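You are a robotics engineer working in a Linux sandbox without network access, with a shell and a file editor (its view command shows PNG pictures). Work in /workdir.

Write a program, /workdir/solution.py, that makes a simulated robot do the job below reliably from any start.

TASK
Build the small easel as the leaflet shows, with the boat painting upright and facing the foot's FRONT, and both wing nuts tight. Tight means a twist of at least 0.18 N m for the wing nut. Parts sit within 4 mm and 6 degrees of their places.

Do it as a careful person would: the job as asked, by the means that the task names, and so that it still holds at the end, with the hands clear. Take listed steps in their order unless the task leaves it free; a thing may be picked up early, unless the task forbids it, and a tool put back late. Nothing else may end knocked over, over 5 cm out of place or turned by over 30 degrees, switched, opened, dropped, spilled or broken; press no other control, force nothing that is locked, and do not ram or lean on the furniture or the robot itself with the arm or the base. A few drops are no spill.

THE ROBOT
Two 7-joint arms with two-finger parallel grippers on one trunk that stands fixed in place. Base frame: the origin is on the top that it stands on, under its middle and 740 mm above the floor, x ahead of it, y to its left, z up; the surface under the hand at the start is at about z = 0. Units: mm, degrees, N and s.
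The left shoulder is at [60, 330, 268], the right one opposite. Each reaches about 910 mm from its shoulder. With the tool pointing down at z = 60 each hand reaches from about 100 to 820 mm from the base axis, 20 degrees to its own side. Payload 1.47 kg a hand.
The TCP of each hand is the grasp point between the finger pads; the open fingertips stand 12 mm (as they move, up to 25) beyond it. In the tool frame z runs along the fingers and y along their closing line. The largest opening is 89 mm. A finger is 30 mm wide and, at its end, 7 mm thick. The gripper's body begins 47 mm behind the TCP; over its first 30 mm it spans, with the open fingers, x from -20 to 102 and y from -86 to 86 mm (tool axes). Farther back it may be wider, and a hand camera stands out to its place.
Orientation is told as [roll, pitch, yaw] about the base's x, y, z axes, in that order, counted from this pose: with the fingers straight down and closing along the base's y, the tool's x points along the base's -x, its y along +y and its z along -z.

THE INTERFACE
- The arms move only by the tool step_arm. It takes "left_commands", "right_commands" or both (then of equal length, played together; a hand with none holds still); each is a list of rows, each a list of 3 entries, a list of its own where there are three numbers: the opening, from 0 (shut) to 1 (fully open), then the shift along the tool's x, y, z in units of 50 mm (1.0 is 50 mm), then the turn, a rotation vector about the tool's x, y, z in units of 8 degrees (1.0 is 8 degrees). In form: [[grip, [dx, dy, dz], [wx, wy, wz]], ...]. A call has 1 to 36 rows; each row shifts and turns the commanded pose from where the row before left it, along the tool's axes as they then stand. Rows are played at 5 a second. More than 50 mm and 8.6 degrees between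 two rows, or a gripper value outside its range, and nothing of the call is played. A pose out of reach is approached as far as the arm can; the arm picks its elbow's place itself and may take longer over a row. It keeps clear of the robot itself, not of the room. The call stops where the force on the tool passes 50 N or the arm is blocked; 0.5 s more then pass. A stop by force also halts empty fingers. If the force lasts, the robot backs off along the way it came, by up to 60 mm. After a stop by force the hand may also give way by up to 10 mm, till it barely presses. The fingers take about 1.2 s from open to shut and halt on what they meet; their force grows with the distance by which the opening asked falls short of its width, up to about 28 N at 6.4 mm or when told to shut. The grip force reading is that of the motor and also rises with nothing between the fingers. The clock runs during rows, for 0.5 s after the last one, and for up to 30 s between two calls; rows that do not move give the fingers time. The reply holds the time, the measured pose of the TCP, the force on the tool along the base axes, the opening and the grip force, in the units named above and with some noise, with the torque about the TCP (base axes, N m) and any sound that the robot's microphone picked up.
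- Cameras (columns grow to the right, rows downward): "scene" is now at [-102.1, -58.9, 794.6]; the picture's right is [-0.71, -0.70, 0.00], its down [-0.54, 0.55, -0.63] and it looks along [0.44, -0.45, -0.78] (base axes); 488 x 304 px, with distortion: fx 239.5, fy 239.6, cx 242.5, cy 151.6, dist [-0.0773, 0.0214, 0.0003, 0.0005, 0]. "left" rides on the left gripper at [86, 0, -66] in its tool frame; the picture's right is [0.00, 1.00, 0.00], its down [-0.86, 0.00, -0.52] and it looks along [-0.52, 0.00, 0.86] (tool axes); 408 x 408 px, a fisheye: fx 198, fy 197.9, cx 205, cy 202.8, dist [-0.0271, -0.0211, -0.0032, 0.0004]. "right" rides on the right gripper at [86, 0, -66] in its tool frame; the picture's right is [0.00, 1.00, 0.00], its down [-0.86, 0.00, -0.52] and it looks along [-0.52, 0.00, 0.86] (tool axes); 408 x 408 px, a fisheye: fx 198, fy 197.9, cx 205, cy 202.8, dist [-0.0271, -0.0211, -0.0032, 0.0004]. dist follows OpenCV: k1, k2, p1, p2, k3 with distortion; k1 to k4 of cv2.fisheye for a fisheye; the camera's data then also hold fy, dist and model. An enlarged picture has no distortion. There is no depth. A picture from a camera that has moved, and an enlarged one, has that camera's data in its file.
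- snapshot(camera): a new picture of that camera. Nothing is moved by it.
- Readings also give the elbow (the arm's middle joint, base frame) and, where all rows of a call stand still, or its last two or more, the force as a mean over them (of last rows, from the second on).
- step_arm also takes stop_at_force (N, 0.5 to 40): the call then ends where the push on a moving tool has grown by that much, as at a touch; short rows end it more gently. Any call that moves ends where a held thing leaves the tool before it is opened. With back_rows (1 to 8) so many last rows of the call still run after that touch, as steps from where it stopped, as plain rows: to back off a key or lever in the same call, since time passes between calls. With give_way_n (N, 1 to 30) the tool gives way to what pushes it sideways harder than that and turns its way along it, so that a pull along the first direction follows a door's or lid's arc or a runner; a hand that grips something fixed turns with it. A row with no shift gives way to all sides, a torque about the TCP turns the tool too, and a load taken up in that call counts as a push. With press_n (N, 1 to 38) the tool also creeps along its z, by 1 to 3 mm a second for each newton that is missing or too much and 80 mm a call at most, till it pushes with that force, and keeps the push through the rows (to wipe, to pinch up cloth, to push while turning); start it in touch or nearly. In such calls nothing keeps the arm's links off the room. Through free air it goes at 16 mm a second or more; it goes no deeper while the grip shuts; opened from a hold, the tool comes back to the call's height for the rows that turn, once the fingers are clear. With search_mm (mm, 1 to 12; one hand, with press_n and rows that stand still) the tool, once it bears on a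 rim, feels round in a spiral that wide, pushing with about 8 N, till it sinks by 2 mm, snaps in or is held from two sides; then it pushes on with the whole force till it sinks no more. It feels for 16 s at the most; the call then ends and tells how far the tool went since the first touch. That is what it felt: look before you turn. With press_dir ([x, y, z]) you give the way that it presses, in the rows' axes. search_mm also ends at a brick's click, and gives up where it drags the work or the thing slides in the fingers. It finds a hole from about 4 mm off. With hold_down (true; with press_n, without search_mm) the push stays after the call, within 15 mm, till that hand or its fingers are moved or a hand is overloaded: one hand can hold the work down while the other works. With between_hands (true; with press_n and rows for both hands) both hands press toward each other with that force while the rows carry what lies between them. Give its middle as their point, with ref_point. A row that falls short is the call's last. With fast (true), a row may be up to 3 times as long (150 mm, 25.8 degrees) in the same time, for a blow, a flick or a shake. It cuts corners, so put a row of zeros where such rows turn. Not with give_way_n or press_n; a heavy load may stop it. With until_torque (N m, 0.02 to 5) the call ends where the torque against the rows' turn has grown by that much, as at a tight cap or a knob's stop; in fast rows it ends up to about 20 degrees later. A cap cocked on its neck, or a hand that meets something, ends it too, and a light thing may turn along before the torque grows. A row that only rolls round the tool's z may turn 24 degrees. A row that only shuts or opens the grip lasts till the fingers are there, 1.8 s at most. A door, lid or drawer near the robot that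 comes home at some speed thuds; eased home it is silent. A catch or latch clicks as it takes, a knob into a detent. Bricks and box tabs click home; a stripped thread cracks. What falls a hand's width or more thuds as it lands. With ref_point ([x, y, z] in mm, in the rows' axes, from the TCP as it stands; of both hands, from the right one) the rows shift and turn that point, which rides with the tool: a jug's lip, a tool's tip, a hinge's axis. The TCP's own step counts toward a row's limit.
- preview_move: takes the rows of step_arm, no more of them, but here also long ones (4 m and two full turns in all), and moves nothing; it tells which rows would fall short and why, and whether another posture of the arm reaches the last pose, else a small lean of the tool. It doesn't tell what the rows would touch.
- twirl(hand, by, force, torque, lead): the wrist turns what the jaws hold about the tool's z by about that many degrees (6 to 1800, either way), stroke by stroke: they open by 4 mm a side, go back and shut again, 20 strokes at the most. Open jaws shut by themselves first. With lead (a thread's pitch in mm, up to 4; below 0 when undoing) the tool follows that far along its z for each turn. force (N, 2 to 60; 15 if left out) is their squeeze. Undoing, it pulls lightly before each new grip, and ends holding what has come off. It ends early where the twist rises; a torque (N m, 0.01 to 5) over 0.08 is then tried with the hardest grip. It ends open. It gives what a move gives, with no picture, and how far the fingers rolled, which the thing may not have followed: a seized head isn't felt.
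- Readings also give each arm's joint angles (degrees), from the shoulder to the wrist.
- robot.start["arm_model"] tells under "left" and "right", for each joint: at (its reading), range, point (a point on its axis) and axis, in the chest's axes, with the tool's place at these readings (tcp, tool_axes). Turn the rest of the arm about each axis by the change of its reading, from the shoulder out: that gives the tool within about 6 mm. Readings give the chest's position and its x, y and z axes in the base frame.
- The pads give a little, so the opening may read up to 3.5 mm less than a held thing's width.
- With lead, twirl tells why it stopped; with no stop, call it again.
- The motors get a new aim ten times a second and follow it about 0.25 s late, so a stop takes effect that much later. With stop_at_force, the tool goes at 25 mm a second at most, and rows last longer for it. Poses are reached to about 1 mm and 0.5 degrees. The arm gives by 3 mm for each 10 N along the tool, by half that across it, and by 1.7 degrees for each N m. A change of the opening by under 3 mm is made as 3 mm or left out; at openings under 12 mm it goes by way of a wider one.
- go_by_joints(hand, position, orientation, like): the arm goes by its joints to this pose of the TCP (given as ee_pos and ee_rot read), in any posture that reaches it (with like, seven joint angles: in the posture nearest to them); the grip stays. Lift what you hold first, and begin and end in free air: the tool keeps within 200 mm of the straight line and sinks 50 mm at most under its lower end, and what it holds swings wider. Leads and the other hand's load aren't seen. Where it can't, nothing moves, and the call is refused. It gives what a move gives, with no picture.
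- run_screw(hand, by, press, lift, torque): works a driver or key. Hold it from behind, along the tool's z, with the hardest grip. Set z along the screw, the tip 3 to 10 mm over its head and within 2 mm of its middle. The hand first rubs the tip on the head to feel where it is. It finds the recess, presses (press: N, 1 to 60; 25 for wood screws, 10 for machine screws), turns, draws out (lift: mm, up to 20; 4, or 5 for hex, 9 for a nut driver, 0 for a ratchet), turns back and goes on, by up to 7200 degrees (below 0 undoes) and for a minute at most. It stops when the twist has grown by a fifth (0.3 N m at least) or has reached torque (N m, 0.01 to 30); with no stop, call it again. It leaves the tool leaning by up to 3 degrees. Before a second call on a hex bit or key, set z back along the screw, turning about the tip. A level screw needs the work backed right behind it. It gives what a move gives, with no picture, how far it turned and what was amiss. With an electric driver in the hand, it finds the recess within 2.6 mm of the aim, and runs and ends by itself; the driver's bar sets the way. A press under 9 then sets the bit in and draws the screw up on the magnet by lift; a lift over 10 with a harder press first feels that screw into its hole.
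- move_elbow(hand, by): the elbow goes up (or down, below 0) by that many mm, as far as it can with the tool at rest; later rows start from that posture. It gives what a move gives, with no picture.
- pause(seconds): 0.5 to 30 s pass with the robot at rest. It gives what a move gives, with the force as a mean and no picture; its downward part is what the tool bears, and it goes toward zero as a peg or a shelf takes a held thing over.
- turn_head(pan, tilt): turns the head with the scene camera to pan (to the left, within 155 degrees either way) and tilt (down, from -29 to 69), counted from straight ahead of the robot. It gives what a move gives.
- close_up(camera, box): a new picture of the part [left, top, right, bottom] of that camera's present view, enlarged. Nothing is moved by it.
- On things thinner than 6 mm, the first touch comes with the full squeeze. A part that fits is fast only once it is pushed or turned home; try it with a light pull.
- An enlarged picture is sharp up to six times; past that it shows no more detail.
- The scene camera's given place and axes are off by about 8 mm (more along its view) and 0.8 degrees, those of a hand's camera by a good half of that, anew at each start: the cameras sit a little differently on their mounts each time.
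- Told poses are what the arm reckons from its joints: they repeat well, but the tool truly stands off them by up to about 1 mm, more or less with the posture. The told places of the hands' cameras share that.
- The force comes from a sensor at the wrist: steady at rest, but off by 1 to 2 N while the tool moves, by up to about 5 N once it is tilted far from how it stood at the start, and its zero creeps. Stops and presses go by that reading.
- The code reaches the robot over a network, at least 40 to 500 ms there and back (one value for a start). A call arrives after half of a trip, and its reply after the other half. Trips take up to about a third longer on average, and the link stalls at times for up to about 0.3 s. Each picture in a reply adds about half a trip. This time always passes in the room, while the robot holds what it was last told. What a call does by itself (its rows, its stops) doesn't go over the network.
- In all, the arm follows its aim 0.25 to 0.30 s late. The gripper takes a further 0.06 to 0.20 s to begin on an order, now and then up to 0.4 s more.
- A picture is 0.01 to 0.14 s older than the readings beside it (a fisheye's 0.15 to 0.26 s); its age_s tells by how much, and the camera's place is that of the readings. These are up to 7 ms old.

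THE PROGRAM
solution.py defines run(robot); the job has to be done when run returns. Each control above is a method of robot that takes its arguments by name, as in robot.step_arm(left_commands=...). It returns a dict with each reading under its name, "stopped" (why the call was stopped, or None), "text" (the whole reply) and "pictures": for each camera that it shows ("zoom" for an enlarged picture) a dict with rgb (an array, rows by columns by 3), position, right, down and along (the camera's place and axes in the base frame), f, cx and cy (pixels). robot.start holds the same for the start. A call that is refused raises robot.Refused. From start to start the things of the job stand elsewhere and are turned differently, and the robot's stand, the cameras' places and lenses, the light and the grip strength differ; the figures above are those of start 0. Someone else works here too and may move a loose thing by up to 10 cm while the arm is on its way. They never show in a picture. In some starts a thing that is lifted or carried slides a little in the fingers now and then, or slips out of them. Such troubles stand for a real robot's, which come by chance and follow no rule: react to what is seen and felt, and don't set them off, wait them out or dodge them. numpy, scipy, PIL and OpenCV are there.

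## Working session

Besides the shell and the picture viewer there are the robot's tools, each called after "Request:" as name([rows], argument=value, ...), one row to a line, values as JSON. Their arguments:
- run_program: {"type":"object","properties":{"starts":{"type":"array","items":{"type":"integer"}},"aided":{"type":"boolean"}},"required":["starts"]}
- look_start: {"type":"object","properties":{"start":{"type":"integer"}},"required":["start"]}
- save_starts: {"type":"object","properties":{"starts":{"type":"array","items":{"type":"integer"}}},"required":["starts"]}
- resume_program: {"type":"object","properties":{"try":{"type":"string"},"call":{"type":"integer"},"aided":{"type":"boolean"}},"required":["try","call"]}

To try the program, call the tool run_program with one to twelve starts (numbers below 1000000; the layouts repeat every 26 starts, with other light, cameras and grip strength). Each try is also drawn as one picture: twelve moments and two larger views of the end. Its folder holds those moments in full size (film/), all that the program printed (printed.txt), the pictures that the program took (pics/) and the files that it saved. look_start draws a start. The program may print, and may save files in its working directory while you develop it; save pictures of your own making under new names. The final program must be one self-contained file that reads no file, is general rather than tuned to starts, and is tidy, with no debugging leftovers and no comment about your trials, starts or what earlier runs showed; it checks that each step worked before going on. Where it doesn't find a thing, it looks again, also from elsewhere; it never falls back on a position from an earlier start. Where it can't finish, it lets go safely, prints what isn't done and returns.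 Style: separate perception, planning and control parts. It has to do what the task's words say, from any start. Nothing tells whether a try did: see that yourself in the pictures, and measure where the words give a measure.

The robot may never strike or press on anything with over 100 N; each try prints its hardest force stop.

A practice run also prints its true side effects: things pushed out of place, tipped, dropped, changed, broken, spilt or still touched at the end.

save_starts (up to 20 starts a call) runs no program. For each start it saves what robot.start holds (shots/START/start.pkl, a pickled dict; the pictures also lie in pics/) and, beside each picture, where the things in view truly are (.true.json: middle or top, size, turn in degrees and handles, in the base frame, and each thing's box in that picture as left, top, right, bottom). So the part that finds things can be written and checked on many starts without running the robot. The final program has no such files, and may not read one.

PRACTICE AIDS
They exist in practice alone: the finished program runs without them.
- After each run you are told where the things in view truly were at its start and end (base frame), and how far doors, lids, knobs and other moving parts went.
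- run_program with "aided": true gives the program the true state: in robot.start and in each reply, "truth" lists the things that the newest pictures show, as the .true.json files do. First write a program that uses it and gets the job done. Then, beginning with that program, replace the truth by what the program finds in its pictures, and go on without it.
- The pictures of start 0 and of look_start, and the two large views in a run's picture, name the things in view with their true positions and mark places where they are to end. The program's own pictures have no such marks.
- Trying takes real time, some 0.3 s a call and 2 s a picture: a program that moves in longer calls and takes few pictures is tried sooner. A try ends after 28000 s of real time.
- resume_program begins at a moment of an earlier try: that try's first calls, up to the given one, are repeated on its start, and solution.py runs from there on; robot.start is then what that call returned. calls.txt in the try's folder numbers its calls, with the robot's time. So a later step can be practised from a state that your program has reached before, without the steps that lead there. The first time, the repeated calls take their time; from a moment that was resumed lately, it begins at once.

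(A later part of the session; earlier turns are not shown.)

```bash
cd /workdir/dev; ls; wc -l src/*; cat build.py; cat ed.py; cat src/a_geometry.py src/b_shapes.py
```

```text
aid.py
base.py
build.py
d2.py
d3.py
d4.py
dims.py
ed.py
kin0.py
lay.png
layouts.py
lib.py
lib0.py
m.png
m2.png
models0.py
mont.py
o.png
o2.py
ortho.py
pre.py
rec.out
rep.py
src
t.py
t2.py
tb.py
td.py
tgap.py
tk.py
tl.py
tl2.py
tplan.out
tplan.py
tr.py
ts.py
util.py
x1.py
x2.py
x3.py
x4.py
x5.py
x6.py
x7.py
x8.py
x9.py
    92 src/a_geometry.py
   187 src/b_shapes.py
   292 src/c_catalogue.py
   239 src/d_vision.py
   212 src/e_search.py
   107 src/f_kinematics.py
   472 src/g_planning.py
   141 src/h_control.py
   225 src/i_worker.py
   148 src/i_worker2.py
   296 src/j_job.py
  2411 total
import sys,glob,re
# build.py [extra files...]: dev build;  build.py final: without DEV lines
final=sys.argv[1:]==['final']
s=''.join(open(f).read() for f in sorted(glob.glob('/workdir/dev/src/*.py')))
if final: s=''.join(l for l in s.splitlines(True) if not l.rstrip().endswith('# DEV'))
else:
    s+=open('/workdir/dev/aid.py').read()
    if '@' in sys.argv:
        import pickle,base64
        i=sys.argv.index('@'); run,call=sys.argv[i+1],int(sys.argv[i+2]); del sys.argv[i:]
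        f=open(glob.glob(f'/workdir/runs/{run}*/ck.pkl')[0],'rb'); best=None
        while f.peek(1):
            c,d=pickle.load(f)
            if c<=call: best=(c,d)
        print('checkpoint',best[0]); s+='RESUME=%r\n'%base64.b64encode(pickle.dumps((call,best[1]))).decode()
    for f in sys.argv[1:]: s+='\n'+open('/workdir/dev/'+f).read()
open('/workdir/solution.py','w').write(s); compile(s,'s','exec'); print(len(s.splitlines()),'lines')
def sub(f,a,b,n=1):
    f='/workdir/dev/'+f; s=open(f).read(); assert a in s,(f,a); open(f,'w').write(s.replace(a,b,n))
def cut(f,a,b,new):
    f='/workdir/dev/'+f; s=open(f).read(); i=s.index(a); j=s.index(b,i) if b else len(s); open(f,'w').write(s[:i]+new+s[j:])
A,B,C,D,E,F,G,H,I,J='src/a_geometry.py src/b_shapes.py src/c_catalogue.py src/d_vision.py src/e_search.py src/f_kinematics.py src/g_planning.py src/h_control.py src/i_worker.py src/j_job.py'.split()
import contextlib
import functools
import itertools
from dataclasses import dataclass, field, replace

import cv2
import numpy as np
from scipy.optimize import least_squares
from scipy.sparse.csgraph import dijkstra
from scipy.spatial import ConvexHull
from scipy.spatial.transform import Rotation

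# ======================================================================================
# Geometry. Poses are 4 x 4 matrices; lengths are in mm and angles in degrees.
# ======================================================================================

X, Y, Z = np.eye(3)
TOOL_DOWN = np.diag([-1.0, 1.0, -1.0])


def unit(v):
    v = np.asarray(v, float)
    return v / (np.linalg.norm(v, axis=-1, keepdims=True) + 1e-12)


def pose(place=(0, 0, 0), axes=None):
    T = np.eye(4)
    T[:3, 3] = place
    if axes is not None:
        T[:3, :3] = axes
    return T


def shift(x=0.0, y=0.0, z=0.0):
    return pose((x, y, z))


def turn(axis, degrees=1.0):
    return pose(axes=Rotation.from_rotvec(np.asarray(axis, float) * degrees, degrees=True).as_matrix())


def inverse(T):
    return pose(-T[:3, :3].T @ T[:3, 3], T[:3, :3].T)


def apply(T, points):
    return np.asarray(points, float) @ T[:3, :3].T + T[:3, 3]


def rotation_vector(T):
    return Rotation.from_matrix(T[:3, :3]).as_rotvec(degrees=True)


def twist_pose(twist):
    """The pose for a small motion given as three shifts and a rotation vector."""
    return pose(twist[:3], turn(twist[3:])[:3, :3])


def pose_twist(T):
    return np.r_[T[:3, 3], rotation_vector(T)]


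def apart(A, B):
    """The distance and the angle between two poses."""
    return np.linalg.norm(A[:3, 3] - B[:3, 3]), np.linalg.norm(rotation_vector(inverse(A) @ B))


def between(A, B, share):
    place = A[:3, 3] + share * (B[:3, 3] - A[:3, 3])
    return pose(place, (A @ turn(rotation_vector(inverse(A) @ B), share))[:3, :3])


def bearing(v):
    return np.degrees(np.arctan2(v[1], v[0]))


def box(x0, x1, y0, y1, z0, z1):
    return np.array([sorted((x0, x1)), sorted((y0, y1)), sorted((z0, z1))], float)


def box_corners(b):
    return np.array(list(itertools.product(*b)))


def both_sides(*boxes):
    """The boxes and their mirror images about x = 0."""
    return list(boxes) + [box(*-b[0], *b[1], *b[2]) for b in boxes]


def ring(radius, z, x=0.0, y=0.0, count=16):
    a = np.arange(count) * 2 * np.pi / count
    return np.c_[x + radius * np.cos(a), y + radius * np.sin(a), np.full(count, z)]


# ======================================================================================
# Shapes: what the things look like and how much room they take
# ======================================================================================

@dataclass
class Boxes:
    """Rounded boxes, each with a frame, half sizes and a radius by which it is swollen."""

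    frames: np.ndarray
    halves: np.ndarray
    radii: np.ndarray

    @classmethod
    def of(cls, boxes, frame=np.eye(4), radius=0.0):
        boxes = np.reshape(boxes, (-1, 3, 2))
        frames = np.reshape([frame @ pose(middle) for middle in boxes.mean(2)], (-1, 4, 4))
        return cls(frames, (boxes[..., 1] - boxes[..., 0]) / 2, np.full(len(boxes), float(radius)))

    def __add__(self, other):
        return Boxes(*(np.concatenate(pair) for pair in zip(vars(self).values(), vars(other).values())))

    def __getitem__(self, rows):
        return Boxes(*(values[rows] for values in vars(self).values()))

    def at(self, poses, swell=0.0):
        """A copy of the boxes at each of the poses."""
        poses = np.reshape(poses, (-1, 1, 4, 4))
        return Boxes((poses @ self.frames).reshape(-1, 4, 4), np.tile(self.halves, (len(poses), 1)),
                     np.tile(self.radii + swell, len(poses)))

    def gaps(self, other, horizon=40.0):
        """For each box the least distance to any of the others, by the test of separating axes."""
        offsets = np.einsum('mnk,nkj->mnj', self.frames[:, None, :3, 3] - other.frames[:, :3, 3], other.frames[:, :3, :3])
        rough = np.linalg.norm(np.maximum(np.abs(offsets) - other.halves, 0), axis=2) - other.radii
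        mine, theirs = np.nonzero(rough < horizon + (np.linalg.norm(self.halves, axis=1) + self.radii)[:, None])
        a, b, t = other.halves[theirs], self.halves[mine], offsets[mine, theirs]
        R = other.frames[theirs, :3, :3].transpose(0, 2, 1) @ self.frames[mine, :3, :3]
        size = np.abs(R)
        by_first = np.abs(t) - a - np.einsum('kij,kj->ki', size, b)
        by_second = np.abs(np.einsum('ki,kij->kj', t, R)) - b - np.einsum('ki,kij->kj', a, size)
        u, v = [1, 2, 0], [2, 0, 1]
        by_edges = (np.abs(t[:, v, None] * R[:, u] - t[:, u, None] * R[:, v])
                    - a[:, u, None] * size[:, v] - a[:, v, None] * size[:, u]
                    - b[:, None, u] * size[:, :, v] - b[:, None, v] * size[:, :, u])
        by_edges = np.where(size < 0.999, by_edges / np.sqrt(np.maximum(1 - R * R, 1e-6)), -np.inf)
        found = np.c_[by_first, by_second, by_edges.reshape(-1, 9)].max(1) - self.radii[mine] - other.radii[theirs]
        least = np.full(len(self.radii), horizon)
        np.minimum.at(least, mine, found)
        return least


def capsules(starts, ends, radius):
    along = unit(ends - starts)
    across = unit(np.cross(along, [0.3, 0.5, 0.81]))
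    frames = np.tile(np.eye(4), (len(starts), 1, 1))
    frames[:, :3] = np.stack([across, np.cross(along, across), along, (starts + ends) / 2], -1)
    return Boxes(frames, np.outer(np.linalg.norm(ends - starts, axis=1) / 2, Z), np.full(len(starts), float(radius)))


class Shape:
    """Convex solids, with points along their edges for matching against pictures.

    A row of `edges` holds a point, its tangent, the normals of the two faces that meet
    there, its kind, and whether it is of a warm colour, as `warm` stood when it was added.
    """

    RIDGE, GROOVE, ROUND, PRINT = range(4)

    def __init__(self, spacing=2.5, warm=True):
        self.spacing, self.warm = spacing, warm
        self.edges = np.zeros((0, 14))
        self.solids = []
        self.planes = []
        self.boxes = Boxes.of([])

    @classmethod
    def of(cls, boxes):
        shape = cls()
        for frame, half in zip(boxes.frames, boxes.halves + boxes.radii[:, None]):
            shape.add_solid(box_corners(np.c_[-half, half]), frame)
        return shape

    def add_solid(self, corners, frame=np.eye(4)):
        self.boxes += Boxes.of(np.c_[np.min(corners, 0), np.max(corners, 0)], frame)
        corners = apply(frame, corners)
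        self.solids.append(corners)
        self.planes.append(np.unique(ConvexHull(corners).equations.round(5), axis=0))
        return self

    def add_line(self, a, b, first, second, kind=RIDGE):
        a, b = np.asarray(a, float), np.asarray(b, float)
        length = np.linalg.norm(b - a)
        count = int(np.clip(length / self.spacing, min(length / 1.5, 6), 45))
        if length > 2.5:
            inset = min(1.5, length / 4) / length
            points = a + np.linspace(inset, 1 - inset, count)[:, None] * (b - a)
            rest = np.r_[unit(b - a), unit(first), unit(second), kind, self.warm and kind != self.PRINT]
            self.edges = np.vstack([self.edges, np.c_[points, np.tile(rest, (count, 1))]])
        return self

    def add_blocks(self, blocks, holes=()):
        """The union of the boxes in `blocks`, less the boxes in `holes`."""
        cuts = [np.unique([b[k] for b in list(blocks) + list(holes)]) for k in range(3)]
        middles = np.stack(np.meshgrid(*[(c[1:] + c[:-1]) / 2 for c in cuts], indexing='ij'), -1)

        def within(boxes):
            return sum(((middles > b[:, 0]) & (middles < b[:, 1])).all(-1) for b in boxes) > 0

        filled = np.pad(within(blocks) & ~np.bool_(within(holes)), 1)
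        for k in range(3):
            i, j = (k + 1) % 3, (k + 2) % 3
            cells = filled.transpose(i, j, k)
            for a, b in itertools.product(range(len(cuts[i])), range(len(cuts[j]))):
                around = [tuple(cells[a:a + 2, b:b + 2, c + 1].ravel()) for c in range(len(cuts[k]) - 1)]
                for quarters, run in itertools.groupby(enumerate(around), key=lambda item: item[1]):
                    if sum(quarters) % 2:
                        run = [c for c, _ in run]
                        ridge = sum(quarters) == 1
                        odd = quarters.index(ridge)
                        sign = 1 if ridge else -1
                        ends = np.zeros((2, 3))
                        ends[:, i], ends[:, j], ends[:, k] = cuts[i][a], cuts[j][b], cuts[k][[run[0], run[-1] + 1]]
                        self.add_line(*ends, np.eye(3)[i] * sign * (1 - odd // 2 * 2),
                                      np.eye(3)[j] * sign * (1 - odd % 2 * 2), self.RIDGE if ridge else self.GROOVE)
        for b in blocks:
            self.add_solid(box_corners(b))
        return self

    def add_circle(self, radius, z, facing, outward=1, x=0.0, y=0.0):
        """The rim where a level face (facing up: 1, down: -1) meets a round wall."""
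        count = int(np.clip(radius * 5, 16, 48))
        radial = ring(1, 0, count=count)
        rows = np.c_[ring(radius, z, x, y, count), np.cross(Z, radial), np.tile(Z * facing, (count, 1)),
                     radial * outward, np.tile([self.RIDGE, self.warm], (count, 1))]
        self.edges = np.vstack([self.edges, rows])
        return self

    def add_cylinder(self, radius, z0, z1, rims=(-1, 1), solid=True):
        sides = ring(1, 0, count=24)
        half = turn(Z, 7.5)
        for side in sides:
            self.add_line(side * radius + Z * z0, side * radius + Z * z1,
                          apply(half, side), apply(inverse(half), side), self.ROUND)
        for facing in rims:
            self.add_circle(radius, z1 if facing > 0 else z0, facing)
        return self.add_solid(np.vstack([ring(radius, z, count=12) for z in (z0, z1)])) if solid else self

    def add_hull(self, corners):
        hull = ConvexHull(corners)
        normals = hull.equations[:, :3]
        for face, neighbours in enumerate(hull.neighbors):
            for k, other in enumerate(neighbours):
                if other > face and normals[face] @ normals[other] < 0.99:
                    self.add_line(*hull.points[np.delete(hull.simplices[face], k)], normals[face], normals[other])
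        return self.add_solid(corners)

    def add_print(self, corners, normal):
        for a, b in zip(corners, np.roll(corners, -1, 0)):
            self.add_line(a, b, normal, normal, self.PRINT)
        return self

    def drop_edges(self, unwanted):
        self.edges = self.edges[~unwanted(*self.edges[:, :3].T)]
        return self

    @property
    def corners(self):
        return np.vstack(self.solids)

    @property
    def middle(self):
        return (self.corners.min(0) + self.corners.max(0)) / 2

    def hides(self, points, eye):
        """Which of the points lie behind a solid as seen from the eye (all in the shape's frame)."""
        hidden = np.zeros(len(points), bool)
        rays = eye - points
        for planes in self.planes:
            height = points @ planes[:, :3].T + planes[:, 3] + 0.15
            rate = rays @ planes[:, :3].T
            crossing = -height / np.where(np.abs(rate) < 1e-9, 1e-9, rate)
            enter = np.where(rate < -1e-9, crossing, 0).max(1)
            leave = np.where(rate > -1e-9, crossing, 1).min(1)
            hidden |= enter < leave
        return hidden
```

```bash
cd /workdir/dev; cat src/c_catalogue.py
```

```text
# ======================================================================================
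# The catalogue. A part's frame is that of the built easel: x right, y back, z up.
# ======================================================================================

CAMERA = pose((86, 0, -66), np.c_[Y, unit([-0.8565, 0, -0.5162]), unit([-0.5162, 0, 0.8565])])
WIDEST = 88.8


def fingertip_depth(opening):
    """How far the fingertips stand beyond the TCP; they swing on links 55 mm long."""
    return np.sqrt(55 ** 2 - (opening / 2 - 8.9) ** 2) - 30


@functools.lru_cache(maxsize=None)
def hand_shape(opening):
    tip, pad = fingertip_depth(opening), opening / 2
    hand = Shape()
    for side in (1, -1):
        hand.add_solid(box_corners(box(-16, 16, side * pad, side * (pad + 7), tip - 48, tip)))
        hand.add_solid(box_corners(box(-16, 16, side * pad, side * (pad + 13), tip - 48, tip - 12)))
        hand.add_solid(box_corners(box(-16, 16, side * (pad + 4), side * (pad + 19), tip - 54, tip - 36)))
        hand.add_solid(box_corners(box(-8, 8, side * (pad + 10), side * (56 + 0.35 * opening), -85, tip - 45)))
    return hand.add_solid(box_corners(box(-26, 26, -54, 54, -80, -44)))


@functools.lru_cache(maxsize=None)
def hand_boxes(opening):
    """The room that the fingers, the gripper's body, its camera and the wrist take."""
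    body = [box(-35, 35, -54, 54, -180, -80), box(-62, -35, -18, 18, -120, -78),
            box(70, 106, -14, 14, -100, -58), box(30, 80, -4.5, 4.5, -126, -80)]
    return hand_shape(opening).boxes + Boxes.of(body) + Boxes.of([box(-10, 10, -10, 10, -270, -200)], radius=34)


@dataclass
class Grasp:
    """The tool's pose in the part's frame, the part's width between the pads, and how poor a hold it is."""

    tool: np.ndarray
    width: float
    cost: float
    closes: bool = True


def pinches(points, across, width, leans, depths, cost=0.0, asides=(0,)):
    """Grasps that close along `across` on each point, the better ones first in each list.

    The tool points down, but for its lean about the closing line, which raises the camera.
    The fingertips end a depth beyond the point, and their middle lies aside of it.
    """
    grasps = []
    for (a, point), (b, lean), (c, depth), (d, aside), side in itertools.product(
            *map(enumerate, (points, leans, depths, asides)), (1, -1)):
        closing = side * unit(across)
        down = -Z if abs(closing[2]) < 0.5 else Y
        tool = pose(point, np.c_[np.cross(closing, down), closing, down]) @ turn(Y, lean)
        grasps.append(Grasp(tool @ shift(x=aside, z=depth - fingertip_depth(width)), width, cost + a + b + c + d))
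    return grasps


def by_a_corner(x, y, z, width, lean, corner, cost):
    """Grasps that close along x and lean toward y or -y, with the fingertips' lower (1) or upper (-1) corner at the point."""
    return [grasp for side, sense in itertools.product((1, -1), (1, -1))
            for grasp in pinches([(x, side * y, z)], X, width, [sense * lean], [0], cost, [16 * sense * corner])
            if grasp.tool[1, 2] * side > 0]


def along_x(offsets, y, z):
    return [(x, y, z) for x in offsets]


@dataclass(eq=False)
class Kind:
    """A kind of thing."""

    name: str
    shape: Shape
    rests: list = field(default_factory=lambda: [np.eye(4)])    # turns in which it can lie, the usual one first
    twins: list = field(default_factory=lambda: [np.eye(4)])    # turns that leave it the same
    places: list = field(default_factory=list)                  # its poses in the foot's frame
    grasps: list = field(default_factory=list)                  # for building it in
    carries: list = field(default_factory=list)                 # further grasps, for moving it on the table
    pulls: list = field(default_factory=list)                   # grasps and hooks for pulling it over the table
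    travel: float = 0.0                                         # how far above its place it is free of the easel
    stand_off: float = 0.0                                      # how far in front of that it waits
    play: tuple = (0.6, 0.6)                                    # how widely to feel for its place, along tool x and y

    @property
    def least_support(self):
        """How much of its outline must show; more of a thing of wood than of a pale or shiny one."""
        return 0.7 if self in WOODEN else 0.55

    def waiting(self, target):
        """The pose in which it waits before it is lowered to the target."""
        return shift(z=self.travel + 22) @ target @ shift(y=-self.stand_off)

    def resting(self, x, y, yaw, rest=0):
        """The pose in which it lies on the table with its middle over (x, y)."""
        turned = turn(Z, yaw) @ self.rests[rest] @ pose(-self.shape.middle)
        return shift(x, y, -apply(turned, self.shape.corners)[:, 2].min()) @ turned


HALF_TURN = [np.eye(4), turn(Z, 180)]
ON_FACE, ON_BACK, UPSIDE_DOWN = turn(X, 90), turn(X, -90), turn(X, 180)
SPAN, UPRIGHT_Y = 70, -5
PITCH, THREAD = 1.0, 5.0    # how far a wing nut sinks in a turn, and in all
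LEANS = (0, 15, -15, 30, -30)


def make_foot():
    shape = Shape().add_blocks(
        both_sides(box(54, 86, -85, 85, 0, 28), box(54, 86, -45, -21, 28, 44)) + [box(-54, 54, -70.5, -45, 7, 28)],
        both_sides(box(61.8, 78.2, -12.2, 2.2, 6, 28), box(54, 86, 46.5, 63.5, 15.5, 28)))
    shape.add_print(np.array([[-30, -67, 28], [30, -67, 28], [30, -49, 28], [-30, -49, 28]]), Z)
    by_an_end = [grasp for x, lean in itertools.product((-SPAN, SPAN), (5, 20, 35))
                 for grasp in by_a_corner(x, -73.5, 4 + 32 * np.sin(np.radians(lean)), 32, lean, -1, lean / 20)]
    return Kind('foot', shape, pulls=by_an_end)


def make_rail():
    shape = Shape().add_blocks([box(-86, 86, -8, 8, 12, 26), box(-53.5, 53.5, -8, 8, 0, 12)])
    return Kind('back rail', shape, [np.eye(4), ON_FACE, UPSIDE_DOWN], HALF_TURN, [shift(0, 55, 3.5)],
                pinches(along_x((0, 20, -20), 0, 14), Y, 16, LEANS, (10, 5, 0)),
                pinches(along_x((45, -45, 70, -70), 0, 18), Y, 16, LEANS, (8,), 4), travel=28, play=(0.3, 0.45))


def make_upright():
    shape = Shape().add_blocks([box(-14, 14, -7, 7, 22, 38)])
    shape.add_hull(np.vstack([box_corners(box(-8, 8, -7, 7, 1.5, 22)), box_corners(box(-6.6, 6.6, -5.6, 5.6, 0, 1))]))
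    shape.add_hull(np.vstack([box_corners(box(-10, 10, -7, 7, 38, 210.5)), box_corners(box(-7, 7, -4, 4, 211, 214))]))
    shape.drop_edges(lambda x, y, z: np.isin(z, (22, 38)) & (np.abs(x) < 10) & (np.abs(y) < 7))
    shape.warm = False
    shape.add_cylinder(3, 214, 237, rims=(1,)).add_circle(2.05, 238, 1)

    def by_the_shaft(leans):
        points = [(0, 0, z) for z in (100, 120, 80, 140, 160)]
        depths = (5 - 16 * np.abs(np.cos(np.radians(leans)))) / np.abs(np.sin(np.radians(leans)))
        return sum((pinches(points, X, 20, [lean], [depth], cost) for cost, (lean, depth) in enumerate(zip(leans, depths))), [])

    return Kind('upright', shape, [ON_BACK], HALF_TURN, [shift(x, UPRIGHT_Y, 6) for x in (-SPAN, SPAN)],
                by_the_shaft((-55, -45, -65, -75, -90)), by_the_shaft((-90, 90, 110, -110, 70)), travel=22)


def make_ledge():
    shape = Shape().add_blocks([box(-135, 135, -27, 27, 0, 12)], both_sides(box(59.3, 80.7, 5.3, 20.7, 0, 12)))
    shape.add_hull(np.vstack([box_corners(box(-85, 85, -19.5, -13.5, 12, 18)), box_corners(box(-85, 85, -17, -16, 19, 21))]))
    for x in (-113, 113):
        shape.add_circle(15.5, 12, 1, -1, x, -3)

    def across(offsets, leans):
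        return [grasp for x, lean in itertools.product(offsets, leans)
                for grasp in pinches(along_x((x, -x), 0, 6), Y, 54, [lean], [4 - abs(lean) / 3.6], x / 40 + abs(lean) / 15)]

    hooks = [replace(grasp, closes=False) for x, lean in itertools.product((0, 25, -25, 50, -50), (30, 42, 54))
             for grasp in by_a_corner(x, 32 + 9 * np.tan(np.radians(lean)), 3, 66, lean, 1, lean / 20 + abs(x) / 25)]
    astride = pinches([(0, 0, 6)], Y, 54, (0,), (4.5,), asides=(17,))
    return Kind('ledge', shape, places=[shift(0, -18, 44)], grasps=astride + pinches([(0, -16.5, 12.6)], Y, 6, (0,), (0,), 3),
                carries=across((0, 25), LEANS), pulls=hooks + across((60, 110), LEANS), travel=200)


def make_painting():
    shape = Shape(warm=False).add_blocks([box(-80, 80, -8, 8, 0, 120)])
    grasps = pinches(along_x((0, 15, -15, 30, -30), 0, 110), Y, 16, (0, -10, 10, -20, 20, -30, 30), (12, 6))
    return Kind('painting', shape, [np.eye(4), ON_BACK, ON_FACE], places=[shift(0, -21.5, 56)], grasps=grasps,
                travel=12, stand_off=28, play=(0.2, 0.9))


def make_clamp():
    shape = Shape().add_blocks([box(-95, 95, -23, 23, 8, 22), box(-40, 40, -21, -17, 0, 8), box(-40, 40, 2, 6, 0, 8)],
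                               both_sides(box(59.3, 80.7, 1.3, 16.7, 8, 22)))
    return Kind('canvas clamp', shape, [shift(), UPSIDE_DOWN], places=[shift(0, -14, 168)],
                grasps=pinches(along_x((0, 15, -15), 0, 15), Y, 46, LEANS, (10, 5)),
                carries=pinches(along_x((45, -45, 75, -75), 0, 15), Y, 46, LEANS, (7,), 4), travel=76)


def make_head_rail():
    shape = Shape().add_blocks([box(-92, 92, -12, 12, 0, 12)])
    for x in (-SPAN, SPAN):
        shape.add_circle(4, 12, 1, -1, x).add_circle(4, 0, -1, -1, x)
    return Kind('head rail', shape, [np.eye(4), ON_FACE], HALF_TURN, [shift(0, UPRIGHT_Y, 221)],
                pinches(along_x((0, 20, -20), 0, 6), Y, 24, LEANS, (4.5, 0, -4)),
                pinches(along_x((45, -45, 75, -75), 0, 6), Y, 24, LEANS, (4.5, 0), 4), travel=24)


def make_nut():
    shape = Shape(1.2).add_cylinder(8.5, 0, 10).add_circle(3.1, 10, 1, -1).add_circle(3.1, 0, -1, -1)
    wing = [(6.5, 10.2), (8, 3), (12, 3.1), (18.9, 13.3), (18.3, 21), (12.2, 21)]
    for side in (1, -1):
        shape.add_hull([(side * x, y, z) for x, z in wing for y in (-2, 2)])
    rests = [np.eye(4), ON_FACE, ON_FACE @ turn(Z, 20.5), ON_FACE @ turn(Z, -20.5), turn(X, 120.6)]
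    nut = Kind('wing nut', shape, rests, HALF_TURN, [shift(x, UPRIGHT_Y, 238.5) for x in (-SPAN, SPAN)],
               pinches([(0, 0, 11.7)], Y, 4, (0,), (0,)), travel=6)
    for lying in (nut.resting(0, 0, 0, rest) for rest in range(1, len(rests))):
        by_the_tips = pinches([(0, apply(lying, 17 * Z)[1], 1.5)], X, 37.3, (0,), (0,))
        nut.carries += [replace(grasp, tool=inverse(lying) @ grasp.tool) for grasp in by_the_tips]
    return nut


def make_cup():
    shape = Shape(warm=False).add_cylinder(18.5, 14, 32).add_circle(16, 32, 1, -1)
    shape.add_cylinder(15, 1.3, 14, rims=()).add_cylinder(13.8, 0, 1.3, rims=(-1,))
    rounds = [turn(Z, angle) for angle in range(0, 360, 20)]

    def all_round(leans, depths):
        return sum((pinches([(0, 0, 24)], apply(T, Y), 37, leans, depths) for T in rounds[:9]), [])

    return Kind('dipper cup', shape, twins=rounds, places=[shift(x, -21, 42) for x in (-113, 113)],
                grasps=all_round((-30, -40, -20, 30, 40, 55), (2, -2)), carries=all_round((0,), (10,)), travel=14)


def make_holder():
    return Kind('holder', Shape().add_blocks([box(-60, 60, -30, 30, 0, 7), box(-60, 60, 9.5, 20, 7, 29),
                                              box(-60, 60, -20, -9.5, 7, 29)]), twins=HALF_TURN)


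BOARD = shift(0, -96.5, 2) @ turn(X, -30)
LEAFLET_LINES = {286: [(-197, -11)], 250: [], 213: [(-195, -115), (-93, -12), (33, 67), (128, 176)], 178: [],
                 125: [(-169, -133), (-69, -31), (33, 67), (133, 167)], 93: [], 36: [(-171, -132), (-52, 0), (70, 180)]}


def make_leaflet():
    shape = Shape(warm=False).add_solid(box_corners(box(-210, 210, 0, 110, 0, 160)), BOARD)
    shape.add_solid(box_corners(box(-210, 210, 0, 45, 160, 305)), BOARD)
    return Kind('leaflet', shape.add_solid(box_corners(box(-210, 210, 0, 97, 0, 100))))


FOOT, RAIL, UPRIGHT, LEDGE, PAINTING = make_foot(), make_rail(), make_upright(), make_ledge(), make_painting()
CLAMP, HEAD_RAIL, NUT, CUP = make_clamp(), make_head_rail(), make_nut(), make_cup()
HOLDER, LEAFLET = make_holder(), make_leaflet()
LEAFLET_STEPS = [RAIL, UPRIGHT, UPRIGHT, LEDGE, PAINTING, CLAMP, HEAD_RAIL, NUT, NUT, CUP, CUP]
INVENTORY = [LEAFLET, FOOT, HOLDER] + LEAFLET_STEPS
WOODEN = (FOOT, LEDGE, CLAMP, UPRIGHT, HEAD_RAIL, RAIL)


ROUGH = 10.0


@dataclass(eq=False)
class Thing:
    """A thing as last seen; `doubt` is how many mm its pose may be off, `place` where it was built in."""

    kind: Kind
    pose: np.ndarray
    doubt: float = 1.0
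    place: np.ndarray = None

    @property
    def middle(self):
        return apply(self.pose, self.kind.shape.middle)


class Scene(list):
    """The things on the table."""

    def of_kind(self, kind):
        return [thing for thing in self if thing.kind is kind]

    def loose(self, kind):
        return [thing for thing in self.of_kind(kind) if thing.place is None]

    def built(self, kind):
        return [thing for thing in self.of_kind(kind) if thing.place is not None]

    @property
    def foot(self):
        return self.of_kind(FOOT)[0]

    def free_places(self, kind):
        return [place for place in kind.places if not any(thing.place is place for thing in self)]

    def steps_left(self):
        return [kind for kind in dict.fromkeys(LEAFLET_STEPS) for _ in self.free_places(kind)]

    def missing(self):
        return [kind for kind in dict.fromkeys(INVENTORY) if len(self.of_kind(kind)) < INVENTORY.count(kind)]

    def with_riders(self, thing):
        """The thing and whatever moves along with it."""
        return [other for other in self if other is thing or (thing.kind is FOOT and other.place is not None)]

    def move(self, thing, T):
        motion = T @ inverse(thing.pose)
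        for other in self.with_riders(thing):
            other.pose = motion @ other.pose

    def copy(self):
        return Scene(replace(thing) for thing in self)

    def around(self, *things):
        """The (shape, pose) pairs of all but these things."""
        return [(other.kind.shape, other.pose) for other in self if other not in things]
```

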